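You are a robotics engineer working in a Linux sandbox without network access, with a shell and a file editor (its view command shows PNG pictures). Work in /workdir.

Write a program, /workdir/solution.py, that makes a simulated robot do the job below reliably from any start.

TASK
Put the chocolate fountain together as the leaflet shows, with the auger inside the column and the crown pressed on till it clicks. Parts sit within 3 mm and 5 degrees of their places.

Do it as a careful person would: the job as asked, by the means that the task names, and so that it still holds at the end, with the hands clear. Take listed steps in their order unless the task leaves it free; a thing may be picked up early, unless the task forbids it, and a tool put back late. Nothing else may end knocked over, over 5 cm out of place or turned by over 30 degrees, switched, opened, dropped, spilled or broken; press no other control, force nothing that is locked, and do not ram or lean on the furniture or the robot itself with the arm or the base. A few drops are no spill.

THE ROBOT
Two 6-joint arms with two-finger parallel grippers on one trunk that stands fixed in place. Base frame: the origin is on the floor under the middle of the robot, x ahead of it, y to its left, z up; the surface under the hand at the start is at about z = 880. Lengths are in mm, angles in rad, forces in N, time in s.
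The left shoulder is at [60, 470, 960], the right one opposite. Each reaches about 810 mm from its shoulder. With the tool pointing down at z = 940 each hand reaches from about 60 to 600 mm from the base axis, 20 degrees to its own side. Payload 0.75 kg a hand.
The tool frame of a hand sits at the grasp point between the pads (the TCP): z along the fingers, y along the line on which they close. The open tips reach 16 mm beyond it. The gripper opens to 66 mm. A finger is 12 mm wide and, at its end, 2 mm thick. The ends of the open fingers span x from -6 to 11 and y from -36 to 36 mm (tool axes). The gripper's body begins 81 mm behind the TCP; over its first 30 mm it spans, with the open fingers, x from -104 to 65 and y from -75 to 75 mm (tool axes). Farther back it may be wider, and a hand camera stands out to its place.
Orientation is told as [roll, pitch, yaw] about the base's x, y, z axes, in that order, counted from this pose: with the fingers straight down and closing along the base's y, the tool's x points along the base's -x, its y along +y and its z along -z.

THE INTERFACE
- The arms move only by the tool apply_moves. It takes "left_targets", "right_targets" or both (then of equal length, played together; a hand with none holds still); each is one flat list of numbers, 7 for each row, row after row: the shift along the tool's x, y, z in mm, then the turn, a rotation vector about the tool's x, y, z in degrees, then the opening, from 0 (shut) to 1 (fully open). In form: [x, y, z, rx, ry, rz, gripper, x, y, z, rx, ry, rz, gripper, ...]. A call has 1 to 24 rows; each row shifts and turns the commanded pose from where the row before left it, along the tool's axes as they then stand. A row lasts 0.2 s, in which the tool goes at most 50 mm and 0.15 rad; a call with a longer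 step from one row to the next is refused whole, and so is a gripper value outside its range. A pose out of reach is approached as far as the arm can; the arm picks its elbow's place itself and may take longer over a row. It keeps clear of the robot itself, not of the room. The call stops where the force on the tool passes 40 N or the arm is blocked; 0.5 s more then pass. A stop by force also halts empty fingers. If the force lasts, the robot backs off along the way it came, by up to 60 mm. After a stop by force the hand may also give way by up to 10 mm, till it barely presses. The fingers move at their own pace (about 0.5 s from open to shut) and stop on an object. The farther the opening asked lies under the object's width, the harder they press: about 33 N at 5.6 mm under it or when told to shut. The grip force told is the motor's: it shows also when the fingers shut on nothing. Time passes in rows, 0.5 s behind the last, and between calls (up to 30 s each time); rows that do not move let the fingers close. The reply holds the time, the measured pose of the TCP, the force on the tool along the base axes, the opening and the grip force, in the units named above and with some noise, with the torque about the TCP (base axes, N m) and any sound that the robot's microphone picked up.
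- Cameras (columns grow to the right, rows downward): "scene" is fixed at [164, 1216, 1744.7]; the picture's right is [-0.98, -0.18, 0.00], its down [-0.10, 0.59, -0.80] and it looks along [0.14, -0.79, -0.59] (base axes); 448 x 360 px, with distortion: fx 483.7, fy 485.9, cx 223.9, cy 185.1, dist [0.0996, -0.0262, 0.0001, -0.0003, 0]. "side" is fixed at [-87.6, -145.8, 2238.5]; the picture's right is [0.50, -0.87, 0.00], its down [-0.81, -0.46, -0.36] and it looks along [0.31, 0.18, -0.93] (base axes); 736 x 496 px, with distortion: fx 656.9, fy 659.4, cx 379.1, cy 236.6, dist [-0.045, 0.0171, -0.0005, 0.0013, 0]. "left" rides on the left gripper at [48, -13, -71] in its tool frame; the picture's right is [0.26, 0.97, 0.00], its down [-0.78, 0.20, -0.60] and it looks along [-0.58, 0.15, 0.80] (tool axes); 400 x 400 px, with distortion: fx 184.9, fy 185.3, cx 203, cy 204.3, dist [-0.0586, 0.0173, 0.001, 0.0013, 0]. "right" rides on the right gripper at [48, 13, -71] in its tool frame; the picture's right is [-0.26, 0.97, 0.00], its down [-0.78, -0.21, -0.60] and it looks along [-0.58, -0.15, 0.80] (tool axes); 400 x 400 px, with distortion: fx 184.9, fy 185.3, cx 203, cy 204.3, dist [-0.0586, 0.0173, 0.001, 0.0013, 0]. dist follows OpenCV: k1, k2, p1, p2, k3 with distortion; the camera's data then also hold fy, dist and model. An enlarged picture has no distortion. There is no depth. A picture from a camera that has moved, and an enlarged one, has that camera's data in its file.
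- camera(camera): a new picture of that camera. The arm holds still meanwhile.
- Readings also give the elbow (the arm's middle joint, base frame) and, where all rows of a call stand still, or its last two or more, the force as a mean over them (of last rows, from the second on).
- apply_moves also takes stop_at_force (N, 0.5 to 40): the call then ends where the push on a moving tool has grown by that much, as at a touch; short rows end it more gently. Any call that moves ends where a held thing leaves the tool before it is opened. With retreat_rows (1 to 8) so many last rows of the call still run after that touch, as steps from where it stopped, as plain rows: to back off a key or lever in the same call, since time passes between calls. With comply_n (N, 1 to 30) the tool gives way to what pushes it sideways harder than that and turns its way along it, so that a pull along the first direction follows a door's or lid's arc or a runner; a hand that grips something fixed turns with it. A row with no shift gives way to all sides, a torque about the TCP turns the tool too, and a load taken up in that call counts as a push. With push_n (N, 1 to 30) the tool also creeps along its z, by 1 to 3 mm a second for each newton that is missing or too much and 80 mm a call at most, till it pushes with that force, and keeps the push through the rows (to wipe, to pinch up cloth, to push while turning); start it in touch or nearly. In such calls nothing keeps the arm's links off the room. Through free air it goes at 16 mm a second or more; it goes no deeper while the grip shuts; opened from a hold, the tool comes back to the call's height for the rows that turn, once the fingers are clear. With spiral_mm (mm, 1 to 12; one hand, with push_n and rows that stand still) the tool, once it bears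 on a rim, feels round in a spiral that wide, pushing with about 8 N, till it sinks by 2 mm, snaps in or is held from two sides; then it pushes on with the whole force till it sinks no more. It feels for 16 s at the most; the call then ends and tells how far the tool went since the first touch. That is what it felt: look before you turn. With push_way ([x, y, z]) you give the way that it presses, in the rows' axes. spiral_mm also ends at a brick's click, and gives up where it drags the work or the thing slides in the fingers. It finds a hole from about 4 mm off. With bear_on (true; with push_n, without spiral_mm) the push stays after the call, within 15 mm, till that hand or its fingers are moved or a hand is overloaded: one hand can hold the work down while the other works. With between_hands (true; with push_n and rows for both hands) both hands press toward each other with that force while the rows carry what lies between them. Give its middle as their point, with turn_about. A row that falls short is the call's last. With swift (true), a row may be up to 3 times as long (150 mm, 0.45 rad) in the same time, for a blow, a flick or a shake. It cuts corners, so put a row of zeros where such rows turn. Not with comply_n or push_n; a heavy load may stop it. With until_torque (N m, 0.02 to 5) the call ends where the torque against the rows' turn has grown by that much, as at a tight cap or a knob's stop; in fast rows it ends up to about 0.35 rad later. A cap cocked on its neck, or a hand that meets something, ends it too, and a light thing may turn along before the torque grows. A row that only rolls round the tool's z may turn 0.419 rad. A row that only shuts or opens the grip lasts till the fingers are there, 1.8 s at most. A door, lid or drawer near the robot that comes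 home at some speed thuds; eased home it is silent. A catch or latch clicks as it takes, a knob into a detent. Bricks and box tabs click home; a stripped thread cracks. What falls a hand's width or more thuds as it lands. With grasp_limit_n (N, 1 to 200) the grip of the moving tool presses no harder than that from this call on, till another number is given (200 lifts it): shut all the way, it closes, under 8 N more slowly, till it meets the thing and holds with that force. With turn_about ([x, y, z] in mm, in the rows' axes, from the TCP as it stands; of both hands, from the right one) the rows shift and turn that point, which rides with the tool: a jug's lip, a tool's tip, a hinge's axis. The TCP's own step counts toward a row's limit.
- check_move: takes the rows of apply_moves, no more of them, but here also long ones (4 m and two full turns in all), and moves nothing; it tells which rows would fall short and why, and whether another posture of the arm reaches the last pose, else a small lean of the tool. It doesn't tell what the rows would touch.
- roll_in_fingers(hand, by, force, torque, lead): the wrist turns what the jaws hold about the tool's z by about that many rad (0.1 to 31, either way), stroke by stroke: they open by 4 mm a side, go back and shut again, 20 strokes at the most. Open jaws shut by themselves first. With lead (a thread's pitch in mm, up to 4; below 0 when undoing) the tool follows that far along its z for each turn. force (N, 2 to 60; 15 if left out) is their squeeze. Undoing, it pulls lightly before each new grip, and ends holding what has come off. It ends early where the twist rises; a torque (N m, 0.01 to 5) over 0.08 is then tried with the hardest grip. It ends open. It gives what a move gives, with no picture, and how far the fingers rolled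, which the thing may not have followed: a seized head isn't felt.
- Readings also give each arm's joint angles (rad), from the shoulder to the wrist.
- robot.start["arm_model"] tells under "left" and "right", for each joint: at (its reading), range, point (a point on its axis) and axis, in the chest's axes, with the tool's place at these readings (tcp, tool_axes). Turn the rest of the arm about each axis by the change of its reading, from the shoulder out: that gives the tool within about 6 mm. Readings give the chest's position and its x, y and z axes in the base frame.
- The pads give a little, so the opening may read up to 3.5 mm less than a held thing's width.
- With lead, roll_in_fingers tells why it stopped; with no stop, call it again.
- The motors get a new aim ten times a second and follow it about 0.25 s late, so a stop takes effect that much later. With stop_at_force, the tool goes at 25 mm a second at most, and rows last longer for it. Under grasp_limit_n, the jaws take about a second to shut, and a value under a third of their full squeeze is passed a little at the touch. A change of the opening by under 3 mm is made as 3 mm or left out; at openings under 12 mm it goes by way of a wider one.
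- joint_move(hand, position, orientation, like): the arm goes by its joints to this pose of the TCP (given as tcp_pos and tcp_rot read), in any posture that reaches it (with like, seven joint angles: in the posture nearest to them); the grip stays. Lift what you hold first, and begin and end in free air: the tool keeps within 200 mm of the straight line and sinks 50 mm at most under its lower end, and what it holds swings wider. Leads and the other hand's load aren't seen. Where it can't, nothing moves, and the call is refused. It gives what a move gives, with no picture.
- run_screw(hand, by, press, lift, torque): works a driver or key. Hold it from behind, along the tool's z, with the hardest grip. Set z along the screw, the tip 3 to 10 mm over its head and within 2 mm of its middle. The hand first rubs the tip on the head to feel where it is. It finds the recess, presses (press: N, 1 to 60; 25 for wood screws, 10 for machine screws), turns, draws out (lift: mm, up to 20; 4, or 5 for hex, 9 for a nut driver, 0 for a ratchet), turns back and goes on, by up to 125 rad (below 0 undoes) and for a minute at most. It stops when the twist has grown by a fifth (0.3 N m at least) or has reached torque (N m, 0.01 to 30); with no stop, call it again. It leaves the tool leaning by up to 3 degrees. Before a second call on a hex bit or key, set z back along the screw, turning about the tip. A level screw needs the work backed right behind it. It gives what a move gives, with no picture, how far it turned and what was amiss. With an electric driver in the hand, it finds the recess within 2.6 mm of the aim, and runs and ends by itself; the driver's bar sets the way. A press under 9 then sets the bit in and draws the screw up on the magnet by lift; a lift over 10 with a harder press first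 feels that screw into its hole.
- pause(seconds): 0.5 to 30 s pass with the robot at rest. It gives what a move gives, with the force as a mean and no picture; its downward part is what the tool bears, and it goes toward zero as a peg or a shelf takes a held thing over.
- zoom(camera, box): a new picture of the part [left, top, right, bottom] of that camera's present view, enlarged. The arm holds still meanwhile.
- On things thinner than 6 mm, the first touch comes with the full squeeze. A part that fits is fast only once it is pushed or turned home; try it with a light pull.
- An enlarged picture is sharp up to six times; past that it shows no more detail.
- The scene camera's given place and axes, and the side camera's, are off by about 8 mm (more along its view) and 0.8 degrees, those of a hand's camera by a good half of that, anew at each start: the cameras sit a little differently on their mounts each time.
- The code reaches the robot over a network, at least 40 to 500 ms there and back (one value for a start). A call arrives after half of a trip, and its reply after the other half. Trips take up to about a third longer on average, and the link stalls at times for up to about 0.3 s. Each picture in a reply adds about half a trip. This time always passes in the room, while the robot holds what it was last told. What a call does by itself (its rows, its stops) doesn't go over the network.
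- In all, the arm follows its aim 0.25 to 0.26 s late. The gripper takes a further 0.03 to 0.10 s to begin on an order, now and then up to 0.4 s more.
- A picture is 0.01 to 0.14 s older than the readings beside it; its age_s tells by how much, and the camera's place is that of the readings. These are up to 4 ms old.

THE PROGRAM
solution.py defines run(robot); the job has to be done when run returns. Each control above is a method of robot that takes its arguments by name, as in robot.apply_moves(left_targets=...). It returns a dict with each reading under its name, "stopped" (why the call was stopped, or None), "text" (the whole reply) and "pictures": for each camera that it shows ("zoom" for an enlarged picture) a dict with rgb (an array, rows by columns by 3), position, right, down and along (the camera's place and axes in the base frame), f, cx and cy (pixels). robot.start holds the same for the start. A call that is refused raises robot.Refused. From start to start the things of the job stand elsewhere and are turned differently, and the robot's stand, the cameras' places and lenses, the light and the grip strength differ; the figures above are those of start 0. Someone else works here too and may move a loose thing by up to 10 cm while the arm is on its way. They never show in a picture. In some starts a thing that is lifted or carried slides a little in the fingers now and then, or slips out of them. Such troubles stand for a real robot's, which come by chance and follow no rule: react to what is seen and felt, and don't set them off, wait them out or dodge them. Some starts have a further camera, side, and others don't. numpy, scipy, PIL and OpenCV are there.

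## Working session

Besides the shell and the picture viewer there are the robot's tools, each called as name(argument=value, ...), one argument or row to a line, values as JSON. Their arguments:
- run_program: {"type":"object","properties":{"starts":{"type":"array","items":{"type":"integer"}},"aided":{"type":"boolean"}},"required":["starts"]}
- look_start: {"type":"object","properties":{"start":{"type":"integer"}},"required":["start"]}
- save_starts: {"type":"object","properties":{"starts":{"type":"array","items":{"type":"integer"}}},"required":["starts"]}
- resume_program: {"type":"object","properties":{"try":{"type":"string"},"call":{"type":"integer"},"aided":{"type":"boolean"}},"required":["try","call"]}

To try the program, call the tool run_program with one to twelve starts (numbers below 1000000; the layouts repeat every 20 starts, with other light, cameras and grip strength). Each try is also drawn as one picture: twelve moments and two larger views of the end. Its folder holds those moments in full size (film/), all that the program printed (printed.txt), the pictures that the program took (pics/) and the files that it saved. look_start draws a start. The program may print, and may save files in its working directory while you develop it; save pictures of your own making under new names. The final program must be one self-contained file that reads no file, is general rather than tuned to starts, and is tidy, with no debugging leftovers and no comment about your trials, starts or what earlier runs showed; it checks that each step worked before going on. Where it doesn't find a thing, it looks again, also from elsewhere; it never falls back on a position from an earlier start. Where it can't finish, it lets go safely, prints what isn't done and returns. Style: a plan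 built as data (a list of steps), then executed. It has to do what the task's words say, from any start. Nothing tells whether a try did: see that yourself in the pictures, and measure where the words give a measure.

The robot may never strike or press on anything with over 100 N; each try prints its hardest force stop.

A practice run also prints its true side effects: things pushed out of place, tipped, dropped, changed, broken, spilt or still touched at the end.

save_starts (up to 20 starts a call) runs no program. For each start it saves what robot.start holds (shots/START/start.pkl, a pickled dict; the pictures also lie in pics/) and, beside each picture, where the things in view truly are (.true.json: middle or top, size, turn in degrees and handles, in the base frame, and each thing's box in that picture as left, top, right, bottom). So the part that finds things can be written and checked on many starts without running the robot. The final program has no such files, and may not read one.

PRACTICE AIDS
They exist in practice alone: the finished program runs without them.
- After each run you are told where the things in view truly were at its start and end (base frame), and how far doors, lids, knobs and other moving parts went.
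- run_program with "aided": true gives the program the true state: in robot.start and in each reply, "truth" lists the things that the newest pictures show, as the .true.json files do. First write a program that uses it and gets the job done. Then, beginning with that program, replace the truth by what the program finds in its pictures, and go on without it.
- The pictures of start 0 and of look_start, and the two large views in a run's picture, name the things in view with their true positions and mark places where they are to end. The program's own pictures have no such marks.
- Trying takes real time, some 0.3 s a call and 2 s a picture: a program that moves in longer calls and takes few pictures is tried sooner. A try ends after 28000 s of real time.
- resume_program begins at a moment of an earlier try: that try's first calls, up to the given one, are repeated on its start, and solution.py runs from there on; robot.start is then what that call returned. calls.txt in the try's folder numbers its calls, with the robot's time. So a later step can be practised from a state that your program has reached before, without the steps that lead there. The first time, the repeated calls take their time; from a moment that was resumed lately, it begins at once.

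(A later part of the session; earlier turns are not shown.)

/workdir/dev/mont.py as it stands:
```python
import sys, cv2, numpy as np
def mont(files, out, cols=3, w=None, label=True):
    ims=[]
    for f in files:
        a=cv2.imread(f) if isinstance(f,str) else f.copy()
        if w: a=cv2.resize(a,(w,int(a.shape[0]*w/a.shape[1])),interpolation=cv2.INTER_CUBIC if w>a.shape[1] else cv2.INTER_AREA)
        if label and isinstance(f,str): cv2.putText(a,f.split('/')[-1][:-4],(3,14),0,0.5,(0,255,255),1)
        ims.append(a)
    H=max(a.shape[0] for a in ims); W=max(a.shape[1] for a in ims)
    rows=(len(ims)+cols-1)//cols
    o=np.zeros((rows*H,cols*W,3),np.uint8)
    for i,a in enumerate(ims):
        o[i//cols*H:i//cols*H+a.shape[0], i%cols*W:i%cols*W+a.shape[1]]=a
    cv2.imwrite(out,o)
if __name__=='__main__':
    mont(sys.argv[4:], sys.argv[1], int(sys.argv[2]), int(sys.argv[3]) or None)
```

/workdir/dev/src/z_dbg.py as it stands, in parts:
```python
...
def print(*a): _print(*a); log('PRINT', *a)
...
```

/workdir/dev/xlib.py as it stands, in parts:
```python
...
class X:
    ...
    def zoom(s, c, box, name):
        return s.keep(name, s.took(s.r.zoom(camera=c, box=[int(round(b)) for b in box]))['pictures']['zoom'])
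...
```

```bash
cd /workdir/dev; cat src/g_*.py
```

```text
# ------------------------------------------------------------------------------------------------ looking and moving

class Cell:
    """The robot in its workplace: moves clear of what it knows, and looks for what it doesn't."""
    STANDING = spread(.15, 2, 4, 2.5)

    def __init__(self, robot):
        self.robot = robot
        self.arms = self.left, self.right = Arm(robot, 'left'), Arm(robot, 'right')
        self.world = World(self.arms)
        self.site = None

    def other(self, arm):
        return self.right if arm is self.left else self.left

    def known(self):
        return [name for name in SHAPES if self.world.knows(name)]

    def load(self, arm):
        return next((name for name in self.known() if self.world.parent[name] == arm.name), None)

    def clearance(self, arm, T, near=(), load=None, opening=None, alone=False):
        """Room round the arm at these tool poses. Fingers and load don't count against the things named as near."""
        world, other = self.world, self.other(arm)
        held = self.load(arm)
        name, grasp = load or (held, world.relative(arm.name, held)[0] if held else None)
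        body = ball_solids(balls(arm, T, arm.opening if opening is None else opening))
        things = {part: part_solids(SHAPES[part], world[part]) for part in self.known() if part != name}
        top = world['counter'][2, 3] + (0 if len(self.known()) == len(SHAPES) else 180)
        things['counter'] = box_solids(np.array([((200, -1500, 0), (1500, 1500, top))]))
        if self.site is not None:
            things['counter'] = np.vstack([things['counter'], box_solids(TRAYS + self.site)])
            things['leaflet'] = box_solids(KEEP_OUT + self.site)
        if not alone:
            things['arm'] = ball_solids(balls(other, world[other.name], other.opening) + [0, 0, 0, 25])
        far, close = (np.vstack([np.zeros((0, 8))] + [things[key] for key in things if (key in near) == side])
                      for side in (False, True))
        least = np.minimum(distance(body, far), distance(body[..., 8:, :], close) + 4)
        return np.minimum(least, distance(part_solids(SHAPES[name], T @ grasp), far)) if name else least

    def run_through(self, arm, corners, pace, **options):
        path, last, before = [], self.world[arm.name], arm.q
        for T in corners:
            path.append(between(last, T, pace, ease=True))
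            last = T
        try:
            arm.follow(self.world.motor_angles(arm, np.concatenate(path)), **options)
        finally:
            self.world.moved(arm, norm(arm.q - before))

    def straight(self, arm, T, pace=12):
        self.run_through(arm, [T], pace)

    def travel(self, arm, T):
        corners = route(arm, self.world[arm.name], T, lambda poses: self.clearance(arm, poses))
        self.run_through(arm, corners, 24 if self.load(arm) else 34)

    def home_in(self, arm, T, within=.5):
        """Corrects the hand's pose till it is within so many mm, 0.3 degrees counting as one."""
        for _ in range(3):
            d = gap(self.world[arm.name], T)
            if max(norm(d[3:]), norm(d[:3]) / (.6 * DEG)) < within:
                break
            self.straight(arm, T)

    def park(self, arm):
        T = pose(heading(-.1 * arm.side, 55 * DEG), (330, 440 * arm.side, 1230))
        if norm(gap(self.world[arm.name], T)[3:]) > 30:
            self.travel(arm, T)

    def face(self, arm, target, reach, dip, swing=0, roll=0, lift=2, avoid=np.zeros((0, 8))):
        """Brings the hand's camera to where it sees the target, as near as may be to this distance and attitude."""
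        ways = np.array(list(itertools.product((0, -30, 40, 80, 130), (0, -10, 10, -20, 20, 32),
                                               (0, -15, 15, -30, 30, -45, 45))), float)
        R = heading(arm.bearing(target) + (swing + ways[:, 2]) * DEG, (dip + ways[:, 1]) * DEG) @ spin(2, roll * DEG)
        T = pose(R, target) @ pose(p=np.outer(reach + 71 + ways[:, 0], [np.tan(lift * DEG), 0, -1]) - [48, 0, -71])
        room = np.minimum(self.clearance(arm, T), distance(ball_solids(balls(arm, T, 66)), avoid) - 25)
        other = self.other(arm)
        sight = target + (carry(T, np.array([[48., 0, -71]])) - target) * np.linspace(.35, .9, 8)[:, None]
        blinds = [ball_solids(balls(other, self.world[other.name], other.opening))]
        blinds += [part_solids(SHAPES[name], self.world[name]) for name in self.known()
                   if norm(self.world[name][:2, 3] - target[:2]) > 25]
        blind = np.maximum(40 - distance(solids(sight), np.vstack(blinds)), 0)
        cost = abs(ways) @ [.2, .8, .6] + blind + 1000 * ((room < 20) | (arm.leeway(T) < .02))
        for best in np.argsort(cost)[:4]:
            if cost[best] < 1000 and self.reaches(arm, T[best]):
                return True
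        return False

    def reaches(self, arm, T):
        try:
            route(arm, self.world[arm.name], T, lambda poses: self.clearance(arm, poses))
        except Trouble:
            return False
        self.travel(arm, T)
        return True

    def shoot(self, arm, box):
        """An enlarged picture from the hand, with all that may stand before the parts in it."""
        world, other = self.world, self.other(arm)
        picture = self.robot.zoom(camera=arm.name, box=[int(edge) for edge in box])['pictures']['zoom']
        told = pose(np.column_stack([picture[axis] for axis in ('right', 'down', 'along')]), picture['position'])
        if arm.mount is None:
            arm.mount = inv(arm.chain(arm.q)[0]) @ told
            world.put(arm.eye, arm.name, arm.mount, spread(.5, .5, 4.5, 8))
        arm.q = arm.angles(told @ inv(arm.mount))
        view, back = View(picture), inv(world[arm.eye])
        view.arm, view.fingers = arm, [carry(back @ world[arm.name], block) for block in Fingers(arm.opening).blocks]
        cover = balls(other, world[other.name], other.opening)
        view.balls = np.column_stack([carry(back, cover[:, :3]), cover[:, 3] + 1])
        return view

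    def frame_on(self, arm, points, margin):
        """The square of the hand camera's picture that holds these points, or None."""
        lens = self.robot.start['pictures'][arm.name]
        size, seen = lens['rgb'].shape[0], carry(inv(self.world[arm.eye]), points)
        flat = np.clip(seen[:, :2] / np.maximum(seen[:, 2:], 5), -1.3, 1.3)
        r2 = (flat ** 2).sum(1, keepdims=True)
        pixels = lens['f'] * flat * (1 + lens['dist'][0] * r2 + lens['dist'][1] * r2 ** 2) + [lens['cx'], lens['cy']]
        low, high = np.clip(pixels.min(0), 0, size), np.clip(pixels.max(0), 0, size)
        if (high - low).min() < 4:
            return None
        side = int(np.clip((high - low).max() + 2 * margin * lens['f'] / np.median(norm(seen, axis=1)), 66, size))
        corner = np.int32(np.clip((low + high - side) / 2, 0, size - side))
        return [*corner, *corner + side]

    def screen(self, view, name):
        """Readies a view for one part: the fingers and all other parts may hide it."""
        view.cover(view.fingers)
        view.bodies = []
        for part in self.known():
            T = self.world.relative(view.arm.eye, part)[0]
            if part != name and (view.shows(view.project(carry(T, SHAPES[part].hull))).any() or norm(T[:3, 3]) < 150):
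                view.bodies.append((SHAPES[part], inv(T)))

    def see(self, view, name, shape=None, least=.42, count=40):
        """Matches a known part in the view and learns from it; tells how well it fitted."""
        if shape is None:
            shape = SHAPES[name]
            self.screen(view, name)
        T, L = self.world.relative(view.arm.eye, name)
        for _ in range(3):
            match = view.match(shape, T, L @ self.world.P @ L.T + np.diag(2 * self.world.FLOOR) ** 2)
            if match and match.support >= least and match.count >= count:
                self.world.fuse(view.arm.eye, name, match)
                return match.support
        return 0

    def look(self, arm, names, points=None, margin=10):
        """Takes one picture of these parts, or of these points on them; gives the names of those that were seen."""
        if points is None:
            points = np.vstack([carry(self.world[name], SHAPES[name].hull) for name in names])
        box = self.frame_on(arm, points, margin)
        view = box and self.shoot(arm, box)
        return [name for name in names if view and self.see(view, name)]

    def calibrate_hand(self, arm):
        """Finds from the fingers' outline how the camera sits on its mount."""
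        fits = 0
        for grip in (.6, .8, 1):
            arm.open_to(grip)
            arm.read(self.robot.pause(seconds=.5))
            fits += self.see(self.shoot(arm, (90, 110, 310, 330)), arm.name, Fingers(arm.opening), .82) > 0
        return fits > 1

    def guesses(self, view, name):
        """Poses at which a part may stand upright in the view, the likeliest first."""
        world, shape = self.world, SHAPES[name]
        eye, floor = world[view.arm.eye], world['counter'][2, 3] + 3
        self.screen(view, name)
        found = []
        for pixel in itertools.product(*(np.linspace(35, size - 35, 5) for size in view.size)):
            ray = eye[:3, :3] @ np.r_[(pixel - view.centre) / view.f, 1]
            foot = eye[:3, 3] + ray * (floor + shape.height / 2 - eye[2, 3]) / min(ray[2], -.01) - shape.middle
            if norm(foot - eye[:3, 3]) < 750 and view.shows(np.array(pixel)):
                for twist in range(0, 360, 90) if isinstance(shape, Screw) else [0]:
                    T = inv(eye) @ pose(spin(2, twist * DEG), foot)
                    found.append(view.sweep(shape, T, np.diag(spread(0, 0, 50, 0) ** 2), 46))
        chosen = []
        for score, T in sorted(found, key=lambda result: -result[0]):
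            T = eye @ T
            taken = [(world[part], SHAPES[part].bulk[0, 0]) for part in self.known()] + [(G, 0) for G in chosen]
            if score > .38 and all(norm(T[:2, 3] - G[:2, 3]) > radius + .7 * shape.radius for G, radius in taken):
                log('   cand', name, '%.2f' % score, np.round(T[:2, 3]), 'TRUE' if name in _D['truth'] and norm(T[:2, 3] - _D['truth'][name][0]['centre'][:2]) < 30 else '')
                chosen.append(T)
        return chosen[:3]

    def confirm(self, arm, name, T):
        """Takes a close look at a guess, and keeps the part if it stands there."""
        world = self.world
        doubt = self.STANDING * [1, 1, 30 if isinstance(SHAPES[name], Screw) else 1, 1, 1, 1]
        if name == 'base':
            T, doubt = shift(z=world['counter'][2, 3] - T[2, 3]) @ T, spread(.05, .1, 15, .05)
        world.put(name, 'counter', inv(world['counter']) @ T, doubt)
        box = self.frame_on(arm, carry(T, SHAPES[name].hull), 14)
        if box and self.see(self.shoot(arm, box), name, least=.48, count=100):
            return True
        world.forget(name)
        return False

    def scan(self, arm, names):
        """Searches the free part of the hand camera's picture for the parts that are not known."""
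        for box in ((90, 0, 310, 220), (0, 0, 220, 220), (180, 0, 400, 220)):
            missing = [name for name in names if not self.world.knows(name)]
            view = self.shoot(arm, box) if missing else None
            for name in missing:
                any(self.confirm(arm, name, T) for T in self.guesses(view, name))

    def search(self, names, spots):
        """Scans these spots on the counter, then again from other sides, till the parts are known."""
        for (dip, swing, reach), spot in itertools.product(((62, 0, 290), (48, 25, 260), (78, -25, 270)), spots):
            if all(map(self.world.knows, names)):
                return
            arm = min(self.arms, key=lambda arm: norm(arm.shoulder[:2] - spot[:2]))
            if swing < 0 and norm(self.other(arm).shoulder[:2] - spot[:2]) < 700:
                arm = self.other(arm)
            self.park(self.other(arm))
            if self.face(arm, spot, reach, dip, swing * arm.side):
                self.scan(arm, names)
        missing = [name for name in names if not self.world.knows(name)]
        if missing:
            raise Trouble('not found: ' + ', '.join(missing))

    def find_parts(self, names, first=()):
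        offsets = ((-50, 240), (-50, -250), (130, 100), (-110, 0), (100, 280), (40, -120), (-50, 400), (-50, -400))
        self.search(names, [*first, *(self.site + (x, y, 30) for x, y in offsets)])

    def survey(self):
        """Calibrates both arms on the base, then finds the other parts."""
        world = self.world
        for arm in self.arms:
            self.park(arm)
            if not self.calibrate_hand(arm):
                self.face(arm, np.array([400., 250 * arm.side, 900]), 300, 70)
                if not self.calibrate_hand(arm):
                    raise Trouble(f'the {arm.name} camera does not show the fingers')
        self.search(['base'], [np.array([x, y, 920.]) for x, y in ((440, 50), (440, -150), (440, 250), (560, 50))])
        self.site = world['base'][:3, 3]
        for arm in sorted(self.arms, key=lambda arm: norm(world[arm.name][:3, 3] - self.site)):
            self.park(self.other(arm))
            for reach, dip, swing, roll in ((240, 60, 0, 0), (260, 38, 0, 20), (190, 75, 30, 0), (240, 45, -25, -20)):
                if self.face(arm, world['base'][:3, 3] + 55 * UP, reach, dip, swing * arm.side, roll * arm.side):
                    self.look(arm, ['base'], margin=22)
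        self.site = world['base'][:3, 3]
        self.find_parts(list(SHAPES))
```

```bash
cd /workdir/dev; cat src/h_*.py src/z_*.py; cat ed.py lib.py
```

```text
# ----------------------------------------------------------------------------------------------------------- the job

Grip = namedtuple('Grip', 'height width dip')
Seat = namedtuple('Seat', 'part host height entry')
Hold = namedtuple('Hold', 'cost arm grip dip pick_yaw place_yaw')

PINCH = np.array([3.4, 0, 8])
STAND_OFF = 70
GRIPS = {
    'basin': [Grip(13, 49, 62)],
    'auger': [Grip(57, 25.5, 38)],
    'column': [Grip(75, 47.4, 25), Grip(112, 41, 25), Grip(35, 56, 25)],
    'large tier': [Grip(30.5, 55, 36)],
    'medium tier': [Grip(28.5, 48.6, 36)],
    'small tier': [Grip(26.5, 42.2, 38)],
    'crown': [Grip(23, 56, 42)],
}


def gripping(foot, grip, yaw, dip):
    """The tool's pose when it holds an upright part whose foot is here."""
    return pose(heading(yaw, dip), foot + grip.height * UP) @ shift(*-PINCH)


class Fitter(Cell):
    """Picks parts up and sets them on their seats."""

    def __init__(self, robot):
        super().__init__(robot)
        self.stack, self.vacant = ['base'], []

    def stack_top(self):
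        return max(self.world[name][2, 3] + SHAPES[name].height for name in self.stack)

    def attitudes(self, arm, name, grip, dips, foot, rise, near):
        """For each dip, the cost and the yaw of the best way to handle a part between this foot and a rise above it."""
        swings = np.arange(-80, 81, 10)
        yaws = arm.bearing(foot) + swings * DEG
        T = gripping(foot, grip, yaws, dips[:, None])
        grasp = inv(T) @ shift(*foot)
        lifted, backed = np.array([shift(z=rise * share) @ T for share in (0, .5, 1)]), T @ shift(z=-STAND_OFF)
        leeway = np.minimum(arm.leeway(lifted).min(0), arm.leeway(backed))
        own = distance(ball_solids(balls(arm, T, 0))[..., 8:, :], part_solids(SHAPES[name], shift(*foot))) + 4
        room = np.min([*self.clearance(arm, lifted, near, (name, grasp), 66, True), own,
                       self.clearance(arm, backed, near, (name, inv(backed) @ shift(*foot)), 66, True)], 0)
        cost = .1 * abs(swings) + 50 * np.exp(-room / 6) + 40 * np.exp(-leeway / .08)
        cost[(room < 1) | (leeway < 0)] = np.inf
        return cost.min(1), yaws[cost.argmin(1)]

    def hold_for(self, arm, name, start, end, rise, near):
        """The best way for one arm to take a part from one foot to another."""
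        holds = []
        for rank, grip in enumerate(GRIPS[name]):
            dips = (grip.dip + np.arange(-20, 29, 4)) * DEG
            pick_costs, pick_yaws = self.attitudes(arm, name, grip, dips, start, 50, ['counter'])
            place_costs, place_yaws = self.attitudes(arm, name, grip, dips, end, rise, near)
            costs = pick_costs + place_costs + .5 * abs(dips / DEG - grip.dip) + 12 * rank
            best = costs.argmin()
            holds.append(Hold(costs[best], arm, grip, dips[best], pick_yaws[best], place_yaws[best]))
        return min(holds, key=lambda hold: hold.cost)

    def foot_of(self, seat):
        return carry(self.world[seat.host], seat.height * UP[None])[0]

    def choose(self, seat):
        """A hold, and the vacant spot where it hands the part on to the other arm if one arm can't do all."""
        name, start, end = seat.part, self.world[seat.part][:3, 3], self.foot_of(seat)
        rise = self.stack_top() + HOVER - end[2]
        options = [(hold.cost, hold, None) for arm in self.arms
                   for hold in [self.hold_for(arm, name, start, end, rise, self.stack)]]
        if min(option[0] for option in options) > 40:
            for arm, spot in itertools.product(self.arms, self.vacant):
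                first = self.hold_for(arm, name, start, spot, 50, ['counter'])
                if first.cost < np.inf:
                    second = self.hold_for(self.other(arm), name, spot, end, rise, self.stack)
                    options.append((first.cost + second.cost + 15, first, spot))
        cost, hold, spot = min(options, key=lambda option: option[0])
        if cost == np.inf:
            raise Trouble(f'no arm can bring the {name} to its seat')
        return hold, spot

    def go(self, arm, T, then=()):
        """Travels to a pose, with the other arm out of the way of it and of the poses that follow."""
        other = self.other(arm)
        needed = ball_solids(balls(arm, np.array([T, *then]), 66))
        if distance(needed, ball_solids(balls(other, self.world[other.name], 66))).min() < 55:
            self.park(other)
        if not self.reaches(arm, T):
            self.park(other)
            self.travel(arm, T)

    def take(self, name, hold):
        arm, world = hold.arm, self.world

        def goal(back):
            return gripping(world[name][:3, 3], hold.grip, hold.pick_yaw, hold.dip) @ shift(z=-back)
        arm.grip = min(1, (hold.grip.width + 26) / 66)
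        self.go(arm, goal(STAND_OFF), [goal(0)])
        world.loosen(name, spread(.1, 30, 5, .5))
        for back in (34, 0, None):
            if not self.look(arm, [name]):
                raise Trouble(f'the {name} is not where it was')
            self.home_in(arm, goal(back or 0), 1 if back is None else 1.5)
        start = world[name][:3, 3]
        arm.open_to(0)
        if not -5 < arm.opening - hold.grip.width < 2.5:
            raise Trouble(f'the {name} is not between the fingers')
        world.hand_over(name, arm.name, spread(1, 3, 1, .5))
        self.straight(arm, shift(z=50) @ world[arm.name])
        self.feel(arm, name)
        return start

    def feel(self, arm, name):
        """Finds how a part sits in the fingers."""
        for slide in (spread(.7, 2, .5, .7), spread(6, 15, 3, 6)):
            self.world.loosen(name, slide)
            if self.look(arm, [name]):
                return
        raise Trouble(f'the {name} is not in the hand')

    def carrying(self, hold, name, foot):
        """The tool's pose that brings the held part to this pose of its foot, at the hold's yaw."""
        T = foot @ inv(self.world.relative(hold.arm.name, name)[0])
        swing = hold.place_yaw - np.arctan2(-T[0, 1], T[1, 1])
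        return foot @ pose(spin(2, swing)) @ inv(foot) @ T

    def watch(self, arm, seat, poses):
        """Brings the other hand's camera to where it sees the part meet its host."""
        other, target = self.other(arm), self.foot_of(seat) + 10 * UP
        avoid = ball_solids(balls(arm, poses, 66)).reshape(-1, 8)
        return self.face(other, target, 120 + .8 * SHAPES[seat.part].radius, 36, lift=15, avoid=avoid)

    def insert(self, seat, hold):
        arm, name, world = hold.arm, seat.part, self.world
        other = self.other(arm)

        def goal(rise):
            return self.carrying(hold, name, world[seat.host] @ shift(z=seat.height + rise))

        def offset():
            return carry(world.relative(seat.host, name)[0], np.zeros((1, 3)))[0] - seat.height * UP

        def inspect():
            self.feel(arm, name)
            self.look(other, [self.stack[-1], name])
            self.look(arm, [self.stack[-1]])
        hover = self.stack_top() + HOVER - self.foot_of(seat)[2]
        way = np.array([goal(hover), goal(0), goal(0) @ shift(z=-STAND_OFF)])
        self.go(arm, way[0], way)
        self.watch(arm, seat, way)
        for rise in np.linspace(hover, seat.entry + 5, int((hover - seat.entry) / 40) + 2)[:-1]:
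            self.home_in(arm, goal(rise), 2)
            inspect()
        for attempt in range(5):
            for _ in range(4):
                self.straight(arm, goal(seat.entry + 5), 6)
                inspect()
                log('   lined', offset(), lean(world[name], world[seat.host]) / DEG)
                if norm(offset()[:2]) < .8 and lean(world[name], world[seat.host]) < .8 * DEG:
                    break
            rise = seat.entry + 5
            while rise > -8:
                step, before = 3 if rise > seat.entry - 5 else np.clip(rise - 1, 3, 10), offset()[2]
                rise -= step
                self.run_through(arm, [goal(rise)], 4, free=rise > seat.entry)
                log('   down', rise, offset())
                lag = offset()[2] - rise
                if lag > 7 or lag > 2.5 and before - offset()[2] < .4 * step:
                    break
            inspect()
            log('   seated?', offset(), lean(world[name], world[seat.host]) / DEG)
            if offset()[2] < 3 + 5 * (name == 'crown'):
                return
        raise Trouble(f'the {name} hangs up')

    def let_go(self, hold, name, parent):
        arm, world = hold.arm, self.world
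        self.run_through(arm, [world[arm.name]], 4, free=False)
        arm.open_to(min(1, (hold.grip.width + 22) / 66))
        world.hand_over(name, parent, spread(1, 5, 1, 1))
        self.straight(arm, shift(z=8) @ world[arm.name] @ shift(z=-STAND_OFF))

    def fit(self, seat):
        name, world = seat.part, self.world
        while True:
            hold, spot = self.choose(seat)
            log('HOLD', name, hold.arm.name, hold.grip, 'cost %.0f dip %.0f yaws %.0f %.0f' % (hold.cost, hold.dip / DEG, hold.pick_yaw / DEG, hold.place_yaw / DEG), spot)
            start = self.take(name, hold)
            if spot is None:
                break
            self.go(hold.arm, self.carrying(hold, name, shift(*spot + 50 * UP)))
            self.feel(hold.arm, name)
            self.home_in(hold.arm, self.carrying(hold, name, shift(*spot + 8 * UP)), 1.5)
            self.run_through(hold.arm, [self.carrying(hold, name, shift(*spot - 4 * UP))], 4, free=False)
            self.let_go(hold, name, 'counter')
            self.look(hold.arm, [name])
        self.vacant.append(start)
        self.insert(seat, hold)
        self.let_go(hold, name, seat.host)
        for arm in self.arms:
            self.look(arm, [name])
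        log('DONE', name, gap(world[seat.host] @ shift(z=seat.height), world[name])[3:], lean(world[name], world[seat.host]) / DEG)
        twist = gap(world[seat.host], world[name])[2]
        world.put(name, seat.host, pose(spin(2, twist), seat.height * UP), spread(1 if name == 'auger' else .15, 10, .35, .3))
        self.stack.append(name)


HOVER = 15
PLAN = [
    Seat('basin', 'base', 72, 22),
    Seat('auger', 'base', 94, 18),
    Seat('column', 'basin', 3, 18),
    Seat('large tier', 'column', 33.5, 40),
    Seat('medium tier', 'column', 76.4, 38),
    Seat('small tier', 'column', 116.3, 41),
    Seat('crown', 'column', 160, 12),
]


def run(robot):
    fitter = Fitter(robot)
    fitter.survey()
    for seat in PLAN:
        fitter.fit(seat)


# ===================================================== development only
import time as _time, pickle as _pickle, traceback as _tb, copy as _copy
np.set_printoptions(precision=2, suppress=True, linewidth=220)
_LOG = open('log.txt', 'w'); _D = dict(pic=0, calls=0, truth={}, clock=0., cmd={}, moves=[], sees=[], t0=_time.process_time())
_print = print
def log(*a): _print('%6.1f c%-3d' % (_D['clock'], _D['calls']), *a, file=_LOG, flush=True)
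def print(*a): _print(*a); log('PRINT', *a)
class _Robot:
    def __init__(s, r):
        s._r, s.start, s.Refused = r, r.start, r.Refused; s._took(r.start)
    def _took(s, r):
        _D['clock'] = r.get('clock', _D['clock']); T = r.get('truth') or []
        for t in (T['things'] if isinstance(T, dict) else T):
            if 'fountain' in t['name']: _D['truth'][t['name'].replace('fountain ', '')] = (t, _D['calls'])
    def __getattr__(s, n):
        f = getattr(s._r, n)
        def call(**k):
            r = f(**k); _D['calls'] += 1; s._took(r)
            if n == 'zoom': _D['pic'] += 1; _D['last_rgb'] = r['pictures']['zoom']['rgb']
            if n == 'apply_moves':
                for h in ('left', 'right'):
                    if h + '_targets' in k:
                        _D['moves'].append((h, np.reshape(k[h + '_targets'], (-1, 7)), {a: b for a, b in r.items() if a not in ('pictures', 'truth')}))
                extra = [l for l in r['text'].split('\n') if not l.startswith(('clock', 'left_', 'right_', 'chest', 'truth'))]
                if r['stopped'] or any(w in r['text'] for w in ('reach', 'sound', 'click', 'thud', 'hear')): log('TEXT', r['stopped'], ' | '.join(extra)[:300])
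            return r
        return call
def _err(w, name):
    if name not in _D['truth'] or _D['truth'][name][1] != _D['calls']: return ''
    t = _D['truth'][name][0]; T = w[name]
    return 'err %s lean %.1f/%s' % (np.round(carry(T, SHAPES[name].middle[None])[0] - t['centre'], 1), lean(T) / DEG, t.get('tilt'))
def _wrap(cls, name):
    def deco(f):
        old = getattr(cls, name); setattr(cls, name, lambda *a, **k: f(old, *a, **k))
    return deco
@_wrap(Cell, 'shoot')
def _(old, s, arm, box):
    v = old(s, arm, box); v.n = _D['calls']; v.pic = _D['pic']; v.box = [int(b) for b in box]; return v
@_wrap(View, 'match')
def _(old, v, shape, prior, S):
    m = old(v, shape, prior, S); _D['m'] = (m, prior, S); return m
@_wrap(Cell, 'see')
def _(old, s, v, name, *a, **k):
    _D['m'] = None; r = old(s, v, name, *a, **k)
    if not _D['m']: return r
    m, prior, S = _D['m']; d = gap(prior, m.pose) if m else np.zeros(6)
    key = {id(x): n for n, x in SHAPES.items()}
    _D['sees'].append(dict(n=v.n, pic=v.pic, q={a.name: a.q.copy() for a in s.arms}, truth={k: t for k, (t, c) in _D['truth'].items() if c == _D['calls']}, arm=v.arm.name, name=name, f=v.f, centre=v.centre, fingers=v.fingers if name in SHAPES else [], balls=v.balls, bodies=[(key[id(a)], b) for a, b in v.bodies], prior=prior, S=S, pose=m and m.pose, support=m and m.support, ok=bool(r), opening=v.arm.opening, post=s.world.relative(v.arm.eye, name)[0], parent=str(s.world.parent.get(name))))
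    log('  see#%d' % (len(_D['sees']) - 1), v.arm.name[0], name, 'box', v.box[2] - v.box[0], 'ok' if r else 'NO', m and '%.2f n%d' % (m.support, m.count), 'd', np.round(d[:2] / DEG, 1), np.round(d[3:], 1), 'chi %.0f' % (d @ solve(S, d)), _err(s.world, name) if name in SHAPES else '')
    return r
@_wrap(Cell, 'run_through')
def _(old, s, arm, corners, pace, **k):
    try: old(s, arm, corners, pace, **k)
    finally:
        T = s.world[arm.name]; G = corners[-1]
        log('  move', arm.name[0], len(corners), 'to', np.round(G[:3, 3]), 'off', np.round(T[:3, 3] - G[:3, 3], 1), '%.1fdeg' % (norm(gap(T, G)[:3]) / DEG), 'bias', np.round(arm.bias[:, :3].T.ravel() * 1000).astype(int), 'F', arm.reply[arm.name + '_contact_force'], 'w', arm.opening)
@_wrap(Cell, '__init__')
def _(old, s, robot):
    old(s, robot); _D['cell'] = s
@_wrap(Trouble, '__init__')
def _(old, s, *a):
    old(s, *a); log('TROUBLE', *a)
_run = run
def run(robot):
    try: _run(_Robot(robot))
    except Exception: print(_tb.format_exc())
    w = _D['cell'].world
    for arm in _D['cell'].arms: log(arm.name, 'offsets', w.x[w.slot[arm]] / DEG, 'sd', np.sqrt(np.diag(w.P))[w.slot[arm]] / DEG)
    for n in _D['cell'].known(): log(n, w[n][:3, 3], 'lean %.1f' % (lean(w[n]) / DEG), 'truth', _D['truth'].get(n, ({},))[0].get('centre'))
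    _print('cpu %.0f calls %d pics %d clock %.0f' % (_time.process_time() - _D['t0'], _D['calls'], _D['pic'], _D['clock']))
    _pickle.dump({k: _D[k] for k in ('moves', 'sees')}, open('dbg.pkl', 'wb'))
def sub(f,a,b):
    f='/workdir/dev/src/'+f; s=open(f).read(); assert s.count(a)==1,(f,s.count(a),a); open(f,'w').write(s.replace(a,b))
def cut(f,a,b,new):
    f='/workdir/dev/src/'+f; s=open(f).read(); i=s.index(a); j=s.index(b,i) if b else len(s); open(f,'w').write(s[:i]+new+s[j:])
import pickle,glob,types,time,sys,copy,json,os
exec(''.join(open(n).read() for n in sorted(glob.glob('/workdir/dev/src/[a-h]_*.py'))))
sys.path.insert(0,'/workdir/dev')
from mont import mont
np.set_printoptions(precision=2, suppress=True, linewidth=200)
def load(run, n): return pickle.load(open(f'/workdir/runs/{run}/{n}.pkl','rb'))
def campose(p): return pose(np.column_stack([p['right'],p['down'],p['along']]),p['position'])
def sees(run):
    S=load(run,'dbg')['sees']; files=sorted(glob.glob(f'/workdir/runs/{run}/pics/*zoom.png'),key=lambda f:int(os.path.basename(f).split('_')[0]))
    byn={n:f for n,f in zip(sorted({s['n'] for s in S}),files)}
    for i,s in enumerate(S): s['run']=run; s['i']=i; s['file']=files[s['pic']-1] if 'pic' in s else None
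    return S
def view_of(s):
    v=View(dict(rgb=cv2.imread(s['file'])[:,:,::-1],f=s['f'],cx=s['centre'][0],cy=s['centre'][1]))
    v.cover(s['fingers']); v.balls=s['balls']; v.bodies=[(SHAPES[n],b) for n,b in s['bodies']]
    return v
def shape_of(s): return SHAPES.get(s['name']) or Fingers(s['opening'])
def overlay(v,shape,T,k=1,label='',dots=True):
    im=np.clip(v.image[:,:,::-1],0,255).astype(np.uint8); im=cv2.resize(im,None,fx=k,fy=k,interpolation=cv2.INTER_CUBIC)
    px,n,_=v.expect(shape,T); s=v.shows(px); px,n=px[s],n[s]
    if len(px) and dots:
        o,f=v.edges(px,n,2)
        for p,g in zip(px,f&(abs(o)<.8)): cv2.circle(im,tuple(int(a) for a in ((p+.5)*k-.5)*16),12,(0,255,0) if g else (0,0,255),-1,cv2.LINE_AA,4)
    im=cv2.rotate(im,cv2.ROTATE_180); cv2.putText(im,label,(3,14),0,.5,(0,255,255),1)
    return im
def fit_shape(groups,build,par,free,reaches=(5,4,3,2,2,2),damp=1.):
    """groups: [([views], T, S)] ; Gauss-Newton over the shape's parameters with the poses marginalised"""
    par=dict(par); Ts=[g[1] for g in groups]
    def bare(p):
        s=build(p); s.hides=lambda pts,eye: np.zeros(len(pts),bool); return s
    for reach in reaches:
        shape=build(par); b0=bare(par); bs=[bare({**par,k:par[k]+1e-4}) for k in free]; A=np.eye(len(free))*damp; b=np.zeros(len(free)); keep=[]; sup=[]
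        for gi,(views,T0,S) in enumerate(groups):
            T=Ts[gi]; eye=inv(T)[:3,3]; P,W=b0.outline(eye); dP=[x.outline(eye)[0] for x in bs]
            dP=np.array([(d-P)/1e-4 if d.shape==P.shape else 0*P for d in dP]).reshape(len(free),len(P),3); Js=[];Rs=[];Fs=[]
            for v in views:
                vis=~shape.hides(P,eye); seen=carry(T,P); vis&=v.shows(v.project(seen))&(seen[:,2]>15)
                for o,back in v.bodies: vis&=~o.hides(carry(back,seen),back[:3,3])
                if len(v.balls):
                    al=np.clip(seen@v.balls[:,:3].T/(seen**2).sum(1)[:,None],0,1); vis&=(norm(al[...,None]*seen[:,None]-v.balls[:,:3],axis=2)>v.balls[:,3]).all(1)
                if vis.sum()<5: continue
                sl=v.slopes(T,P[vis]); w=np.einsum('nij,nj->ni',sl[...,3:],W[vis]); n=w[:,::-1]*[-1,1]/norm(w,axis=1)[:,None]; J=np.einsum('ni,nij->nj',n,sl)
                o,f=v.edges(v.project(seen[vis]),n,reach); Js.append(np.c_[J,np.einsum('nj,knj->nk',J[:,3:],dP[:,vis])]); Rs.append(o); Fs.append(f)
            if not Js: continue
            J,r,f=np.vstack(Js),np.concatenate(Rs),np.concatenate(Fs); w=f/(1+(r/(reach/3))**2)/2; H=(J.T*w)@J; g=(J.T*w)@r
            H[:6,:6]+=inv(S); g[:6]+=inv(S)@gap(T,T0); K=inv(H[:6,:6]); A+=H[6:,6:]-H[6:,:6]@K@H[:6,6:]; b+=g[6:]-H[6:,:6]@K@g[:6]; keep.append((gi,K,H,g)); sup.append(np.mean(f*np.exp(-(r/.8)**2)))
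        d=solve(A,b)
        for k,x in zip(free,d): par[k]+=x
        for gi,K,H,g in keep: Ts[gi]=Ts[gi]@nudge(K@(g[:6]-H[:6,6:]@d))
    print('support %.3f'%np.mean(sup),' '.join('%s=%.2f(%.2f)'%(k,par[k],s) for k,s in zip(free,np.sqrt(np.diag(inv(A))))))
    return par,Ts
```

View /workdir/start0/pics/000_scene.png

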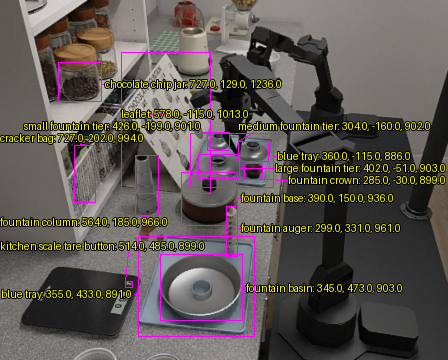

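```bash
cd /workdir; cat solution.py | head -60; ls runs; ls runs/011_start1 runs/012*; tail -45 runs/011_start1/log.txt | cut -c1-220
```

```text
import numpy as np
from scipy.spatial.transform import Rotation as Ro
def show(r,tag):
    print(tag,r['clock'],r['left_tcp_pos'],r['left_tcp_rot'],r['left_contact_force'],r['left_torque'],r['left_grip_width'],r['stopped'],[l for l in r['text'].split('\n') if not l.startswith(('left','right','chest','clock','truth'))],[k for k in r if not k.startswith(('left','right','chest','clock','truth','text','stopped','pictures'))])
def run(robot):
    r=robot.start; show(r,'start')
    R=Ro.from_euler('xyz',r['left_tcp_rot']).as_matrix()@np.diag([-1,1,-1]); d=R.T@[0,0,-1]
    for k in range(7):
        r=robot.apply_moves(left_targets=[*map(float,d*1.5),0,0,0,0]*2+[0]*7); show(r,k)
        if r['stopped'] or 'click' in r['text']: break
    robot.zoom(camera='right',box=[100,50,300,250])
    r=robot.apply_moves(left_targets=[*map(float,-d*(k+1)*1.5),0,0,0,0]*2+[0]*7); show(r,'back')
    for k in range(4):
        r=robot.apply_moves(left_targets=[*map(float,-d*1.5),0,0,0,0]*2+[0]*7); show(r,'up')
002_start1
003_start0
004_start0
005_start0
006_start0
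006_start3
006_start9
007_start12
007_start3
007_start8
008_start1
008_start15
009_start1
009_start15
009_start6
010_start1
010_start15
011_start1
011_start15
012_start1
runs/011_start1:
calls.txt
dbg.pkl
film
film.png
log.txt
pics
printed.txt
solution.py

runs/012_start1:
calls.txt
film
film.png
pics
printed.txt
solution.py
 553.5 c491   see#286 l crown box 162 ok 0.77 n87 d [-0. -0.] [ 0.2 -0.2 -0.1] chi 0 err [-2.1  6.7 -0.6] lean 0.1/0
 553.5 c492   see#287 r small tier box 138 ok 0.67 n108 d [ 0.  -0.1] [-0.5 -0.   0.3] chi 1 err [-2.9  5.6 -0.7] lean 0.1/0
 553.5 c492   see#288 r crown box 138 ok 0.75 n88 d [0.  0.1] [ 0.2  0.3 -0.2] chi 0 err [-2.1  6.7 -0.7] lean 0.1/0
 553.5 c493   see#289 l small tier box 183 ok 0.72 n91 d [-0.  0.] [0.3 0.2 0.3] chi 2 err [-2.9  5.7 -0.7] lean 0.0/0
 553.5 c493    lined [ 0.6   1.03 17.74] 0.15841485119699097
 555.6 c494   move l 1 to [ 387.  108. 1166.] off [-0.  -0.2 -0.5] 0.1deg bias [-2 -3 -3 -4 -2 -2] F [0.3, -1.1, 2.1] w 53.0
 555.6 c495   see#290 l crown box 162 ok 0.75 n86 d [-0.  -0.1] [ 0.1 -0.  -0. ] chi 0 err [-1.9  5.6 -0.7] lean 0.1/0
 555.6 c496   see#291 r small tier box 137 ok 0.68 n108 d [ 0. -0.] [-0.4 -0.   0.2] chi 1 err [-2.9  5.7 -0.7] lean 0.0/0
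 555.6 c496   see#292 r crown box 137 ok 0.68 n87 d [0.  0.1] [ 0.   0.3 -0.2] chi 0 err [-1.9  5.7 -0.7] lean 0.1/0
 555.6 c497   see#293 l small tier box 184 ok 0.78 n91 d [-0.1 -0. ] [-0.   0.3  0.2] chi 1 err [-2.9  5.7 -0.7] lean 0.0/0
 555.6 c497    lined [-0.13  0.07 16.33] 0.16767645054856226
 557.6 c498   move l 1 to [ 387.  108. 1163.] off [0.  0.5 0.1] 0.4deg bias [-2 -2 -4 -5 -1  2] F [3.6, -3.7, 3.4] w 53.0
 557.6 c498    down 14 [-0.16  0.64 14.1 ]
 558.9 c499   move l 1 to [ 387.  108. 1160.] off [-0.3 -0.5 -0.8] 0.4deg bias [-2 -2 -4 -5 -1  2] F [3.3, -4.6, 2.2] w 53.0
 558.9 c499    down 11 [-0.42 -0.56 10.17]
 560.2 c500   move l 1 to [ 387.  108. 1157.] off [-0.1 -0.5 -0.6] 0.2deg bias [-2 -2 -4 -5 -1  2] F [4.1, -4.7, 3.2] w 53.0
 560.2 c500    down 8 [-0.16 -0.47  7.43]
 561.2 c501   move l 1 to [ 387.  108. 1154.] off [-0.2  0.1 -0.3] 0.3deg bias [-2 -2 -4 -5 -1  2] F [4.0, -4.2, 3.3] w 53.0
 561.2 c501    down 5 [-0.33  0.06  4.71]
 562.5 c502   move l 1 to [ 387.  108. 1150.] off [-0.3 -0.1 -0.5] 0.2deg bias [-2 -2 -4 -5 -1  2] F [4.9, -3.5, 2.7] w 53.0
 562.5 c502    down 1 [-0.32 -0.07  0.51]
 563.6 c503   move l 1 to [ 387.  108. 1147.] off [-0.4  0.3  2.4] 0.2deg bias [-2 -2 -4 -5 -1  2] F [2.3, -4.1, 2.3] w 53.0
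 563.6 c503    down -2 [-0.45  0.17  0.37]
 565.0 c504   move l 1 to [ 387.  108. 1144.] off [ 0.8 -0.9  5.4] 1.1deg bias [-2 -2 -4 -5 -1  2] F [1.1, -0.8, 9.2] w 53.0
 565.0 c504    down -5 [ 1.41 -1.2   0.48]
 565.0 c505   see#294 l crown box 162 ok 0.73 n87 d [-0.1  0. ] [ 0.1 -0.1 -0. ] chi 0 err [-1.8  5.7 -0.8] lean 1.1/1
 565.0 c506   see#295 r small tier box 124 ok 0.65 n103 d [ 0.4 -0.2] [-0.5 -0.7  0.1] chi 7 err [-2.8  6.7 -0.7] lean 0.1/0
 565.0 c506   see#296 r crown box 124 ok 0.74 n85 d [ 0.1 -0.1] [ 0.1  0.2 -0.2] chi 0 err [-1.8  5.7 -1. ] lean 1.1/1
 565.0 c507   see#297 l small tier box 196 ok 0.71 n91 d [ 0.2 -0. ] [-0.2 -0.2  0.4] chi 2 err [-2.8  6.6 -0.7] lean 0.1/0
 565.0 c507    seated? [ 1.38 -0.53  0.19] 1.2119789229779028
 567.1 c508   move l 1 to [ 388.  108. 1149.] off [-0.1 -0.8  0.3] 0.1deg bias [-2 -2 -4 -5 -1  2] F [0.4, 0.8, 5.2] w 53.0
 571.4 c510   move l 1 to [ 353.  145. 1202.] off [-0.3 -0.1  1.7] 0.6deg bias [-2 -2  0 -2 -5  0] F [0.1, 0.9, -2.9] w 65.9
 571.4 c511   see#298 l crown box 97 ok 0.82 n148 d [0.6 0.5] [0.6 1.5 3. ] chi 9 err [-1.1  5.9 -1.3] lean 0.1/0
 571.4 c512   see#299 r crown box 75 ok 0.78 n131 d [0.1 0. ] [-0.7  0.7  1.1] chi 4 err [-1.7  6.6 -0.3] lean 0.1/0
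 571.4 c512 DONE crown [ 0.2  -0.06 -0.01] 0.11825718039809022
 571.4 c512 left offsets [-0.31  0.4  -0.33  2.8   2.16  0.04 -0.02  0.02  0.1 ] sd [0.1  0.21 0.27 0.07 0.09 0.28 0.02 0.05 0.13]
 571.4 c512 right offsets [ 0.65  0.31 -0.58  1.1  -1.11 -2.15  0.01  0.01  0.06] sd [0.09 0.23 0.29 0.1  0.11 0.3  0.02 0.06 0.15]
 571.4 c512 base [388.16 106.11 880.72] lean 0.0 truth [390.0, 100.0, 936.0]
 571.4 c512 basin [388.55 105.74 953.21] lean 0.1 truth [391.0, 99.0, 970.0]
 571.4 c512 auger [388.04 106.11 974.47] lean 0.1 truth [390.0, 100.0, 1050.0]
 571.4 c512 column [388.9  105.62 956.68] lean 0.1 truth [392.0, 99.0, 1042.0]
 571.4 c512 large tier [388.92 105.41 990.17] lean 0.1 truth [392.0, 99.0, 1008.0]
 571.4 c512 medium tier [ 389.17  105.9  1033.26] lean 0.1 truth [392.0, 99.0, 1051.0]
 571.4 c512 small tier [ 389.23  105.65 1073.31] lean 0.1 truth [391.0, 99.0, 1090.0]
 571.4 c512 crown [ 389.14  105.62 1116.67] lean 0.1 truth [391.0, 99.0, 1131.0]
```

```bash
cd /workdir; cat > solution.py <<'EOF'
import numpy as np
from scipy.spatial.transform import Rotation as Ro
def show(r,tag):
    print(tag,r['clock'],r['left_tcp_pos'],r['left_tcp_rot'],r['left_contact_force'],r['left_torque'],r['left_grip_width'],r['stopped'],[l for l in r['text'].split('\n') if not l.startswith(('left','right','chest','clock','truth'))],[k for k in r if not k.startswith(('left','right','chest','clock','truth','text','stopped','pictures'))], list(r['pictures']))
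def run(robot):
    r=robot.start; show(r,'start')
    R=Ro.from_euler('xyz',r['left_tcp_rot']).as_matrix()@np.diag([-1,1,-1]); d=R.T@[0,0,-1]
    robot.zoom(camera='right',box=[100,50,300,250])
    for n in (10,20,30):
        r=robot.apply_moves(left_targets=[0]*7*10,push_n=n,push_way=[float(x) for x in d]); show(r,n)
        robot.zoom(camera='right',box=[100,50,300,250])
        if r['stopped'] or 'click' in r['text']: break
    r=robot.pause(seconds=1); show(r,'pause')
EOF
```

```text
(no output)
```

resume_program(
  try="011_start1",
  call=503,
  aided=true,
)

```text
start 1: the program ran to its end; ended at 574 s after 8 calls; force stops 0; side effects: fountain crown is still touched; picture: runs/013_start1/film.png
truly, at the start (base frame, mm): fountain base middle [390.0, 100.0, 936.0], turned -90.0 degrees; fountain basin middle [355.0, 400.0, 903.0], turned -90.0 degrees; fountain auger middle [303.0, 260.0, 961.0], turned -90.0 degrees; fountain column middle [435.0, 263.0, 971.0], turned -90.0 degrees; large fountain tier middle [377.0, -103.0, 903.0], turned -88.0 degrees; medium fountain tier middle [282.0, -215.0, 902.0], turned -88.0 degrees; small fountain tier middle [405.0, -250.0, 901.0], turned -88.0 degrees; fountain crown middle [260.0, -85.0, 899.0], turned -88.0 degrees; blue tray middle [337.0, -168.0, 886.0], turned -88.0 degrees; blue tray middle [363.0, 360.0, 891.0], turned -90.0 degrees; leaflet middle [578.0, -165.0, 1013.0], turned -90.0 degrees
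truly, at the end (base frame, mm): fountain base middle [390.0, 100.0, 936.0], turned -90.0 degrees; fountain basin middle [391.0, 99.0, 970.0], turned -126.0 degrees; fountain column middle [392.0, 98.0, 1043.0], turned -100.0 degrees; large fountain tier middle [392.0, 98.0, 1009.0], turned -113.0 degrees; medium fountain tier middle [393.0, 98.0, 1052.0], turned -37.0 degrees; small fountain tier middle [393.0, 97.0, 1090.0], turned -31.0 degrees; fountain crown middle [394.0, 97.0, 1131.0], turned -94.0 degrees; blue tray middle [337.0, -168.0, 886.0], turned -88.0 degrees; chocolate chip jar middle [727.0, 79.0, 1236.0], turned -90.0 degrees; wooden jar lid middle [727.0, 79.0, 1288.0], turned -90.0 degrees; leaflet middle [578.0, -165.0, 1013.0], turned -90.0 degrees; blue tray middle [363.0, 360.0, 891.0], turned -90.0 degrees; jar lid middle [748.0, 38.0, 1044.0], turned -90.0 degrees; chopped peanut jar middle [727.0, -53.0, 1236.0], turned -90.0 degrees; cracker bag middle [727.0, 152.0, 994.0], turned -90.0 degrees; wooden jar lid middle [727.0, -53.0, 1286.0], turned -90.0 degrees
start 563.6 [386.1, 102.3, 1156.5] [-0.075, -0.834, -0.782] [3.8, -4.3, 3.6] [0.07, 0.08, 0.06] 53.0 None [] ['arm_model'] []
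10 566.5 [385.9, 103.8, 1156.9] [-0.08, -0.885, -0.777] [2.5, -1.7, 11.2] [0.13, 0.08, 0.03] 53.0 None [] [] []
20 569.4 [386.7, 103.8, 1154.4] [-0.084, -0.937, -0.77] [-0.6, -0.8, 22.2] [0.23, 0.01, 0.05] 53.0 None ['heard: snap'] ['heard'] []
30 572.3 [389.2, 101.7, 1153.9] [-0.089, -0.995, -0.763] [0.4, -0.6, 32.1] [0.18, -0.01, 0.06] 53.0 None [] [] []
pause 574.2 [389.2, 101.7, 1153.9] [-0.091, -0.996, -0.763] [0.3, -0.7, 33.2] [0.13, -0.06, 0.02] 53.0 None [] [] []
```

```bash
cd /workdir; cat > solution.py <<'EOF'
import numpy as np
from scipy.spatial.transform import Rotation as Ro
def show(r,tag):
    T=r.get('truth') or []; T=T['things'] if isinstance(T,dict) else T
    print(tag,r['clock'],r['left_tcp_pos'],r['left_tcp_rot'],r['left_contact_force'],r['left_torque'],r['left_grip_width'],r['stopped'],r.get('heard'))
def tr(robot):
    r=robot.zoom(camera='right',box=[100,50,300,250]); T=r.get('truth') or []; T=T['things'] if isinstance(T,dict) else T
    print('   ',[(t['name'][-6:],t['centre'],t.get('tilt')) for t in T if 'crown' in t['name'] or 'column' in t['name']])
def run(robot):
    r=robot.start; show(r,'start')
    R=Ro.from_euler('xyz',r['left_tcp_rot']).as_matrix()@np.diag([-1,1,-1]); d=R.T@[0,0,-1]; way=[float(x) for x in d]
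    for n in (12,15,18,21,24):
        r=robot.apply_moves(left_targets=[0]*7*6,push_n=n,push_way=way); show(r,n)
        if r['stopped'] or r.get('heard'): break
    print(repr(r.get('heard'))); tr(robot)
    r=robot.apply_moves(left_targets=[0]*7*3); show(r,'zeros')
    for n in (1,1):
        r=robot.apply_moves(left_targets=[0]*7*10,push_n=n,push_way=way); show(r,n); tr(robot)
    r=robot.apply_moves(left_targets=[0]*7*3); show(r,'zeros')
    for k in range(5):
        r=robot.apply_moves(left_targets=[*map(float,-d*1.5),0,0,0,0]*2+[0]*7); show(r,'up'); tr(robot)
EOF
```

```text
(no output)
```

resume_program(
  try="011_start1",
  call=503,
  aided=true,
)

```text
start 1: the program ran to its end; ended at 587 s after 21 calls; force stops 0; side effects: fountain crown is still touched; picture: runs/014_start1/film.png
truly, at the start (base frame, mm): fountain base middle [390.0, 100.0, 936.0], turned -90.0 degrees; fountain basin middle [355.0, 400.0, 903.0], turned -90.0 degrees; fountain auger middle [303.0, 260.0, 961.0], turned -90.0 degrees; fountain column middle [435.0, 263.0, 971.0], turned -90.0 degrees; large fountain tier middle [377.0, -103.0, 903.0], turned -88.0 degrees; medium fountain tier middle [282.0, -215.0, 902.0], turned -88.0 degrees; small fountain tier middle [405.0, -250.0, 901.0], turned -88.0 degrees; fountain crown middle [260.0, -85.0, 899.0], turned -88.0 degrees; blue tray middle [337.0, -168.0, 886.0], turned -88.0 degrees; blue tray middle [363.0, 360.0, 891.0], turned -90.0 degrees; leaflet middle [578.0, -165.0, 1013.0], turned -90.0 degrees
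truly, at the end (base frame, mm): fountain base middle [390.0, 100.0, 936.0], turned -90.0 degrees; fountain basin middle [390.0, 101.0, 970.0], turned -126.0 degrees; fountain column middle [389.0, 102.0, 1042.0], turned -100.0 degrees; large fountain tier middle [390.0, 101.0, 1009.0], turned -113.0 degrees; medium fountain tier middle [389.0, 103.0, 1051.0], turned -37.0 degrees; small fountain tier middle [389.0, 102.0, 1090.0], turned -31.0 degrees; fountain crown middle [388.0, 103.0, 1131.0], turned -94.0 degrees; blue tray middle [337.0, -168.0, 886.0], turned -88.0 degrees; chocolate chip jar middle [727.0, 79.0, 1236.0], turned -90.0 degrees; leaflet middle [578.0, -165.0, 1013.0], turned -90.0 degrees; blue tray middle [363.0, 360.0, 891.0], turned -90.0 degrees; wooden jar lid middle [727.0, 79.0, 1288.0], turned -90.0 degrees; jar lid middle [748.0, 38.0, 1044.0], turned -90.0 degrees; cracker bag middle [727.0, 152.0, 994.0], turned -90.0 degrees; chopped peanut jar middle [727.0, -53.0, 1236.0], turned -90.0 degrees; wooden jar lid middle [727.0, -53.0, 1286.0], turned -90.0 degrees
start 563.6 [386.1, 102.3, 1156.5] [-0.075, -0.834, -0.782] [3.8, -4.3, 3.6] [0.07, 0.08, 0.06] 53.0 None None
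12 565.4 [386.0, 103.6, 1156.9] [-0.08, -0.883, -0.777] [1.6, -1.1, 11.2] [0.16, 0.09, 0.04] 53.0 None None
15 567.3 [385.7, 103.8, 1155.6] [-0.082, -0.908, -0.775] [1.3, -2.9, 15.8] [0.18, 0.07, 0.03] 53.0 None None
18 569.2 [386.2, 103.8, 1155.3] [-0.086, -0.928, -0.77] [-0.3, -1.2, 19.7] [0.18, 0.09, -0.02] 53.0 None None
21 571.0 [387.0, 104.0, 1154.1] [-0.084, -0.946, -0.769] [0.9, -0.6, 23.7] [0.21, 0.04, 0.02] 53.0 None snap
'snap'
    [('column', [392.0, 100.0, 1042.0], 0), (' crown', [392.0, 100.0, 1130.0], 0)]
zeros 572.6 [387.0, 104.1, 1154.1] [-0.084, -0.948, -0.769] [0.0, 0.3, 22.6] [0.18, 0.0, 0.02] 53.0 None None
1 575.2 [385.3, 104.9, 1155.0] [-0.082, -0.885, -0.777] [0.5, 0.3, 5.9] [-0.32, -0.27, -0.05] 53.0 None None
    [('column', [391.0, 100.0, 1042.0], 1), (' crown', [390.0, 101.0, 1130.0], 1)]
1 578.2 [385.1, 105.0, 1155.0] [-0.08, -0.879, -0.777] [-1.3, 0.3, 2.9] [-0.29, -0.27, -0.03] 53.0 None None
    [('column', [391.0, 101.0, 1042.0], 1), (' crown', [390.0, 101.0, 1130.0], 1)]
zeros 579.7 [385.1, 105.1, 1155.0] [-0.08, -0.878, -0.777] [-1.0, 1.2, 4.0] [-0.26, -0.22, 0.0] 53.0 None None
up 581.0 [384.4, 105.5, 1155.0] [-0.08, -0.871, -0.777] [-0.4, 0.0, 1.8] [-0.31, -0.2, -0.07] 53.0 None None
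    [('column', [390.0, 101.0, 1042.0], 1), (' crown', [390.0, 102.0, 1131.0], 1)]
up 582.5 [384.4, 105.3, 1155.0] [-0.08, -0.866, -0.777] [-1.1, 1.6, 0.8] [-0.28, -0.21, -0.02] 53.0 None None
    [('column', [390.0, 101.0, 1042.0], 1), (' crown', [390.0, 102.0, 1131.0], 1)]
up 584.0 [383.9, 105.6, 1155.2] [-0.08, -0.855, -0.778] [-1.9, 1.9, -1.3] [-0.28, -0.21, -0.05] 53.0 None None
    [('column', [390.0, 101.0, 1042.0], 1), (' crown', [389.0, 102.0, 1131.0], 1)]
up 585.6 [383.8, 106.0, 1155.1] [-0.08, -0.846, -0.779] [-1.6, 2.1, -2.0] [-0.24, -0.18, -0.02] 53.0 None None
    [('column', [389.0, 102.0, 1042.0], 1), (' crown', [389.0, 103.0, 1131.0], 1)]
up 587.1 [383.5, 106.1, 1155.2] [-0.078, -0.84, -0.778] [-1.2, 1.4, -3.5] [-0.26, -0.18, -0.09] 53.0 None None
    [('column', [389.0, 102.0, 1042.0], 1), (' crown', [388.0, 103.0, 1131.0], 1)]
```

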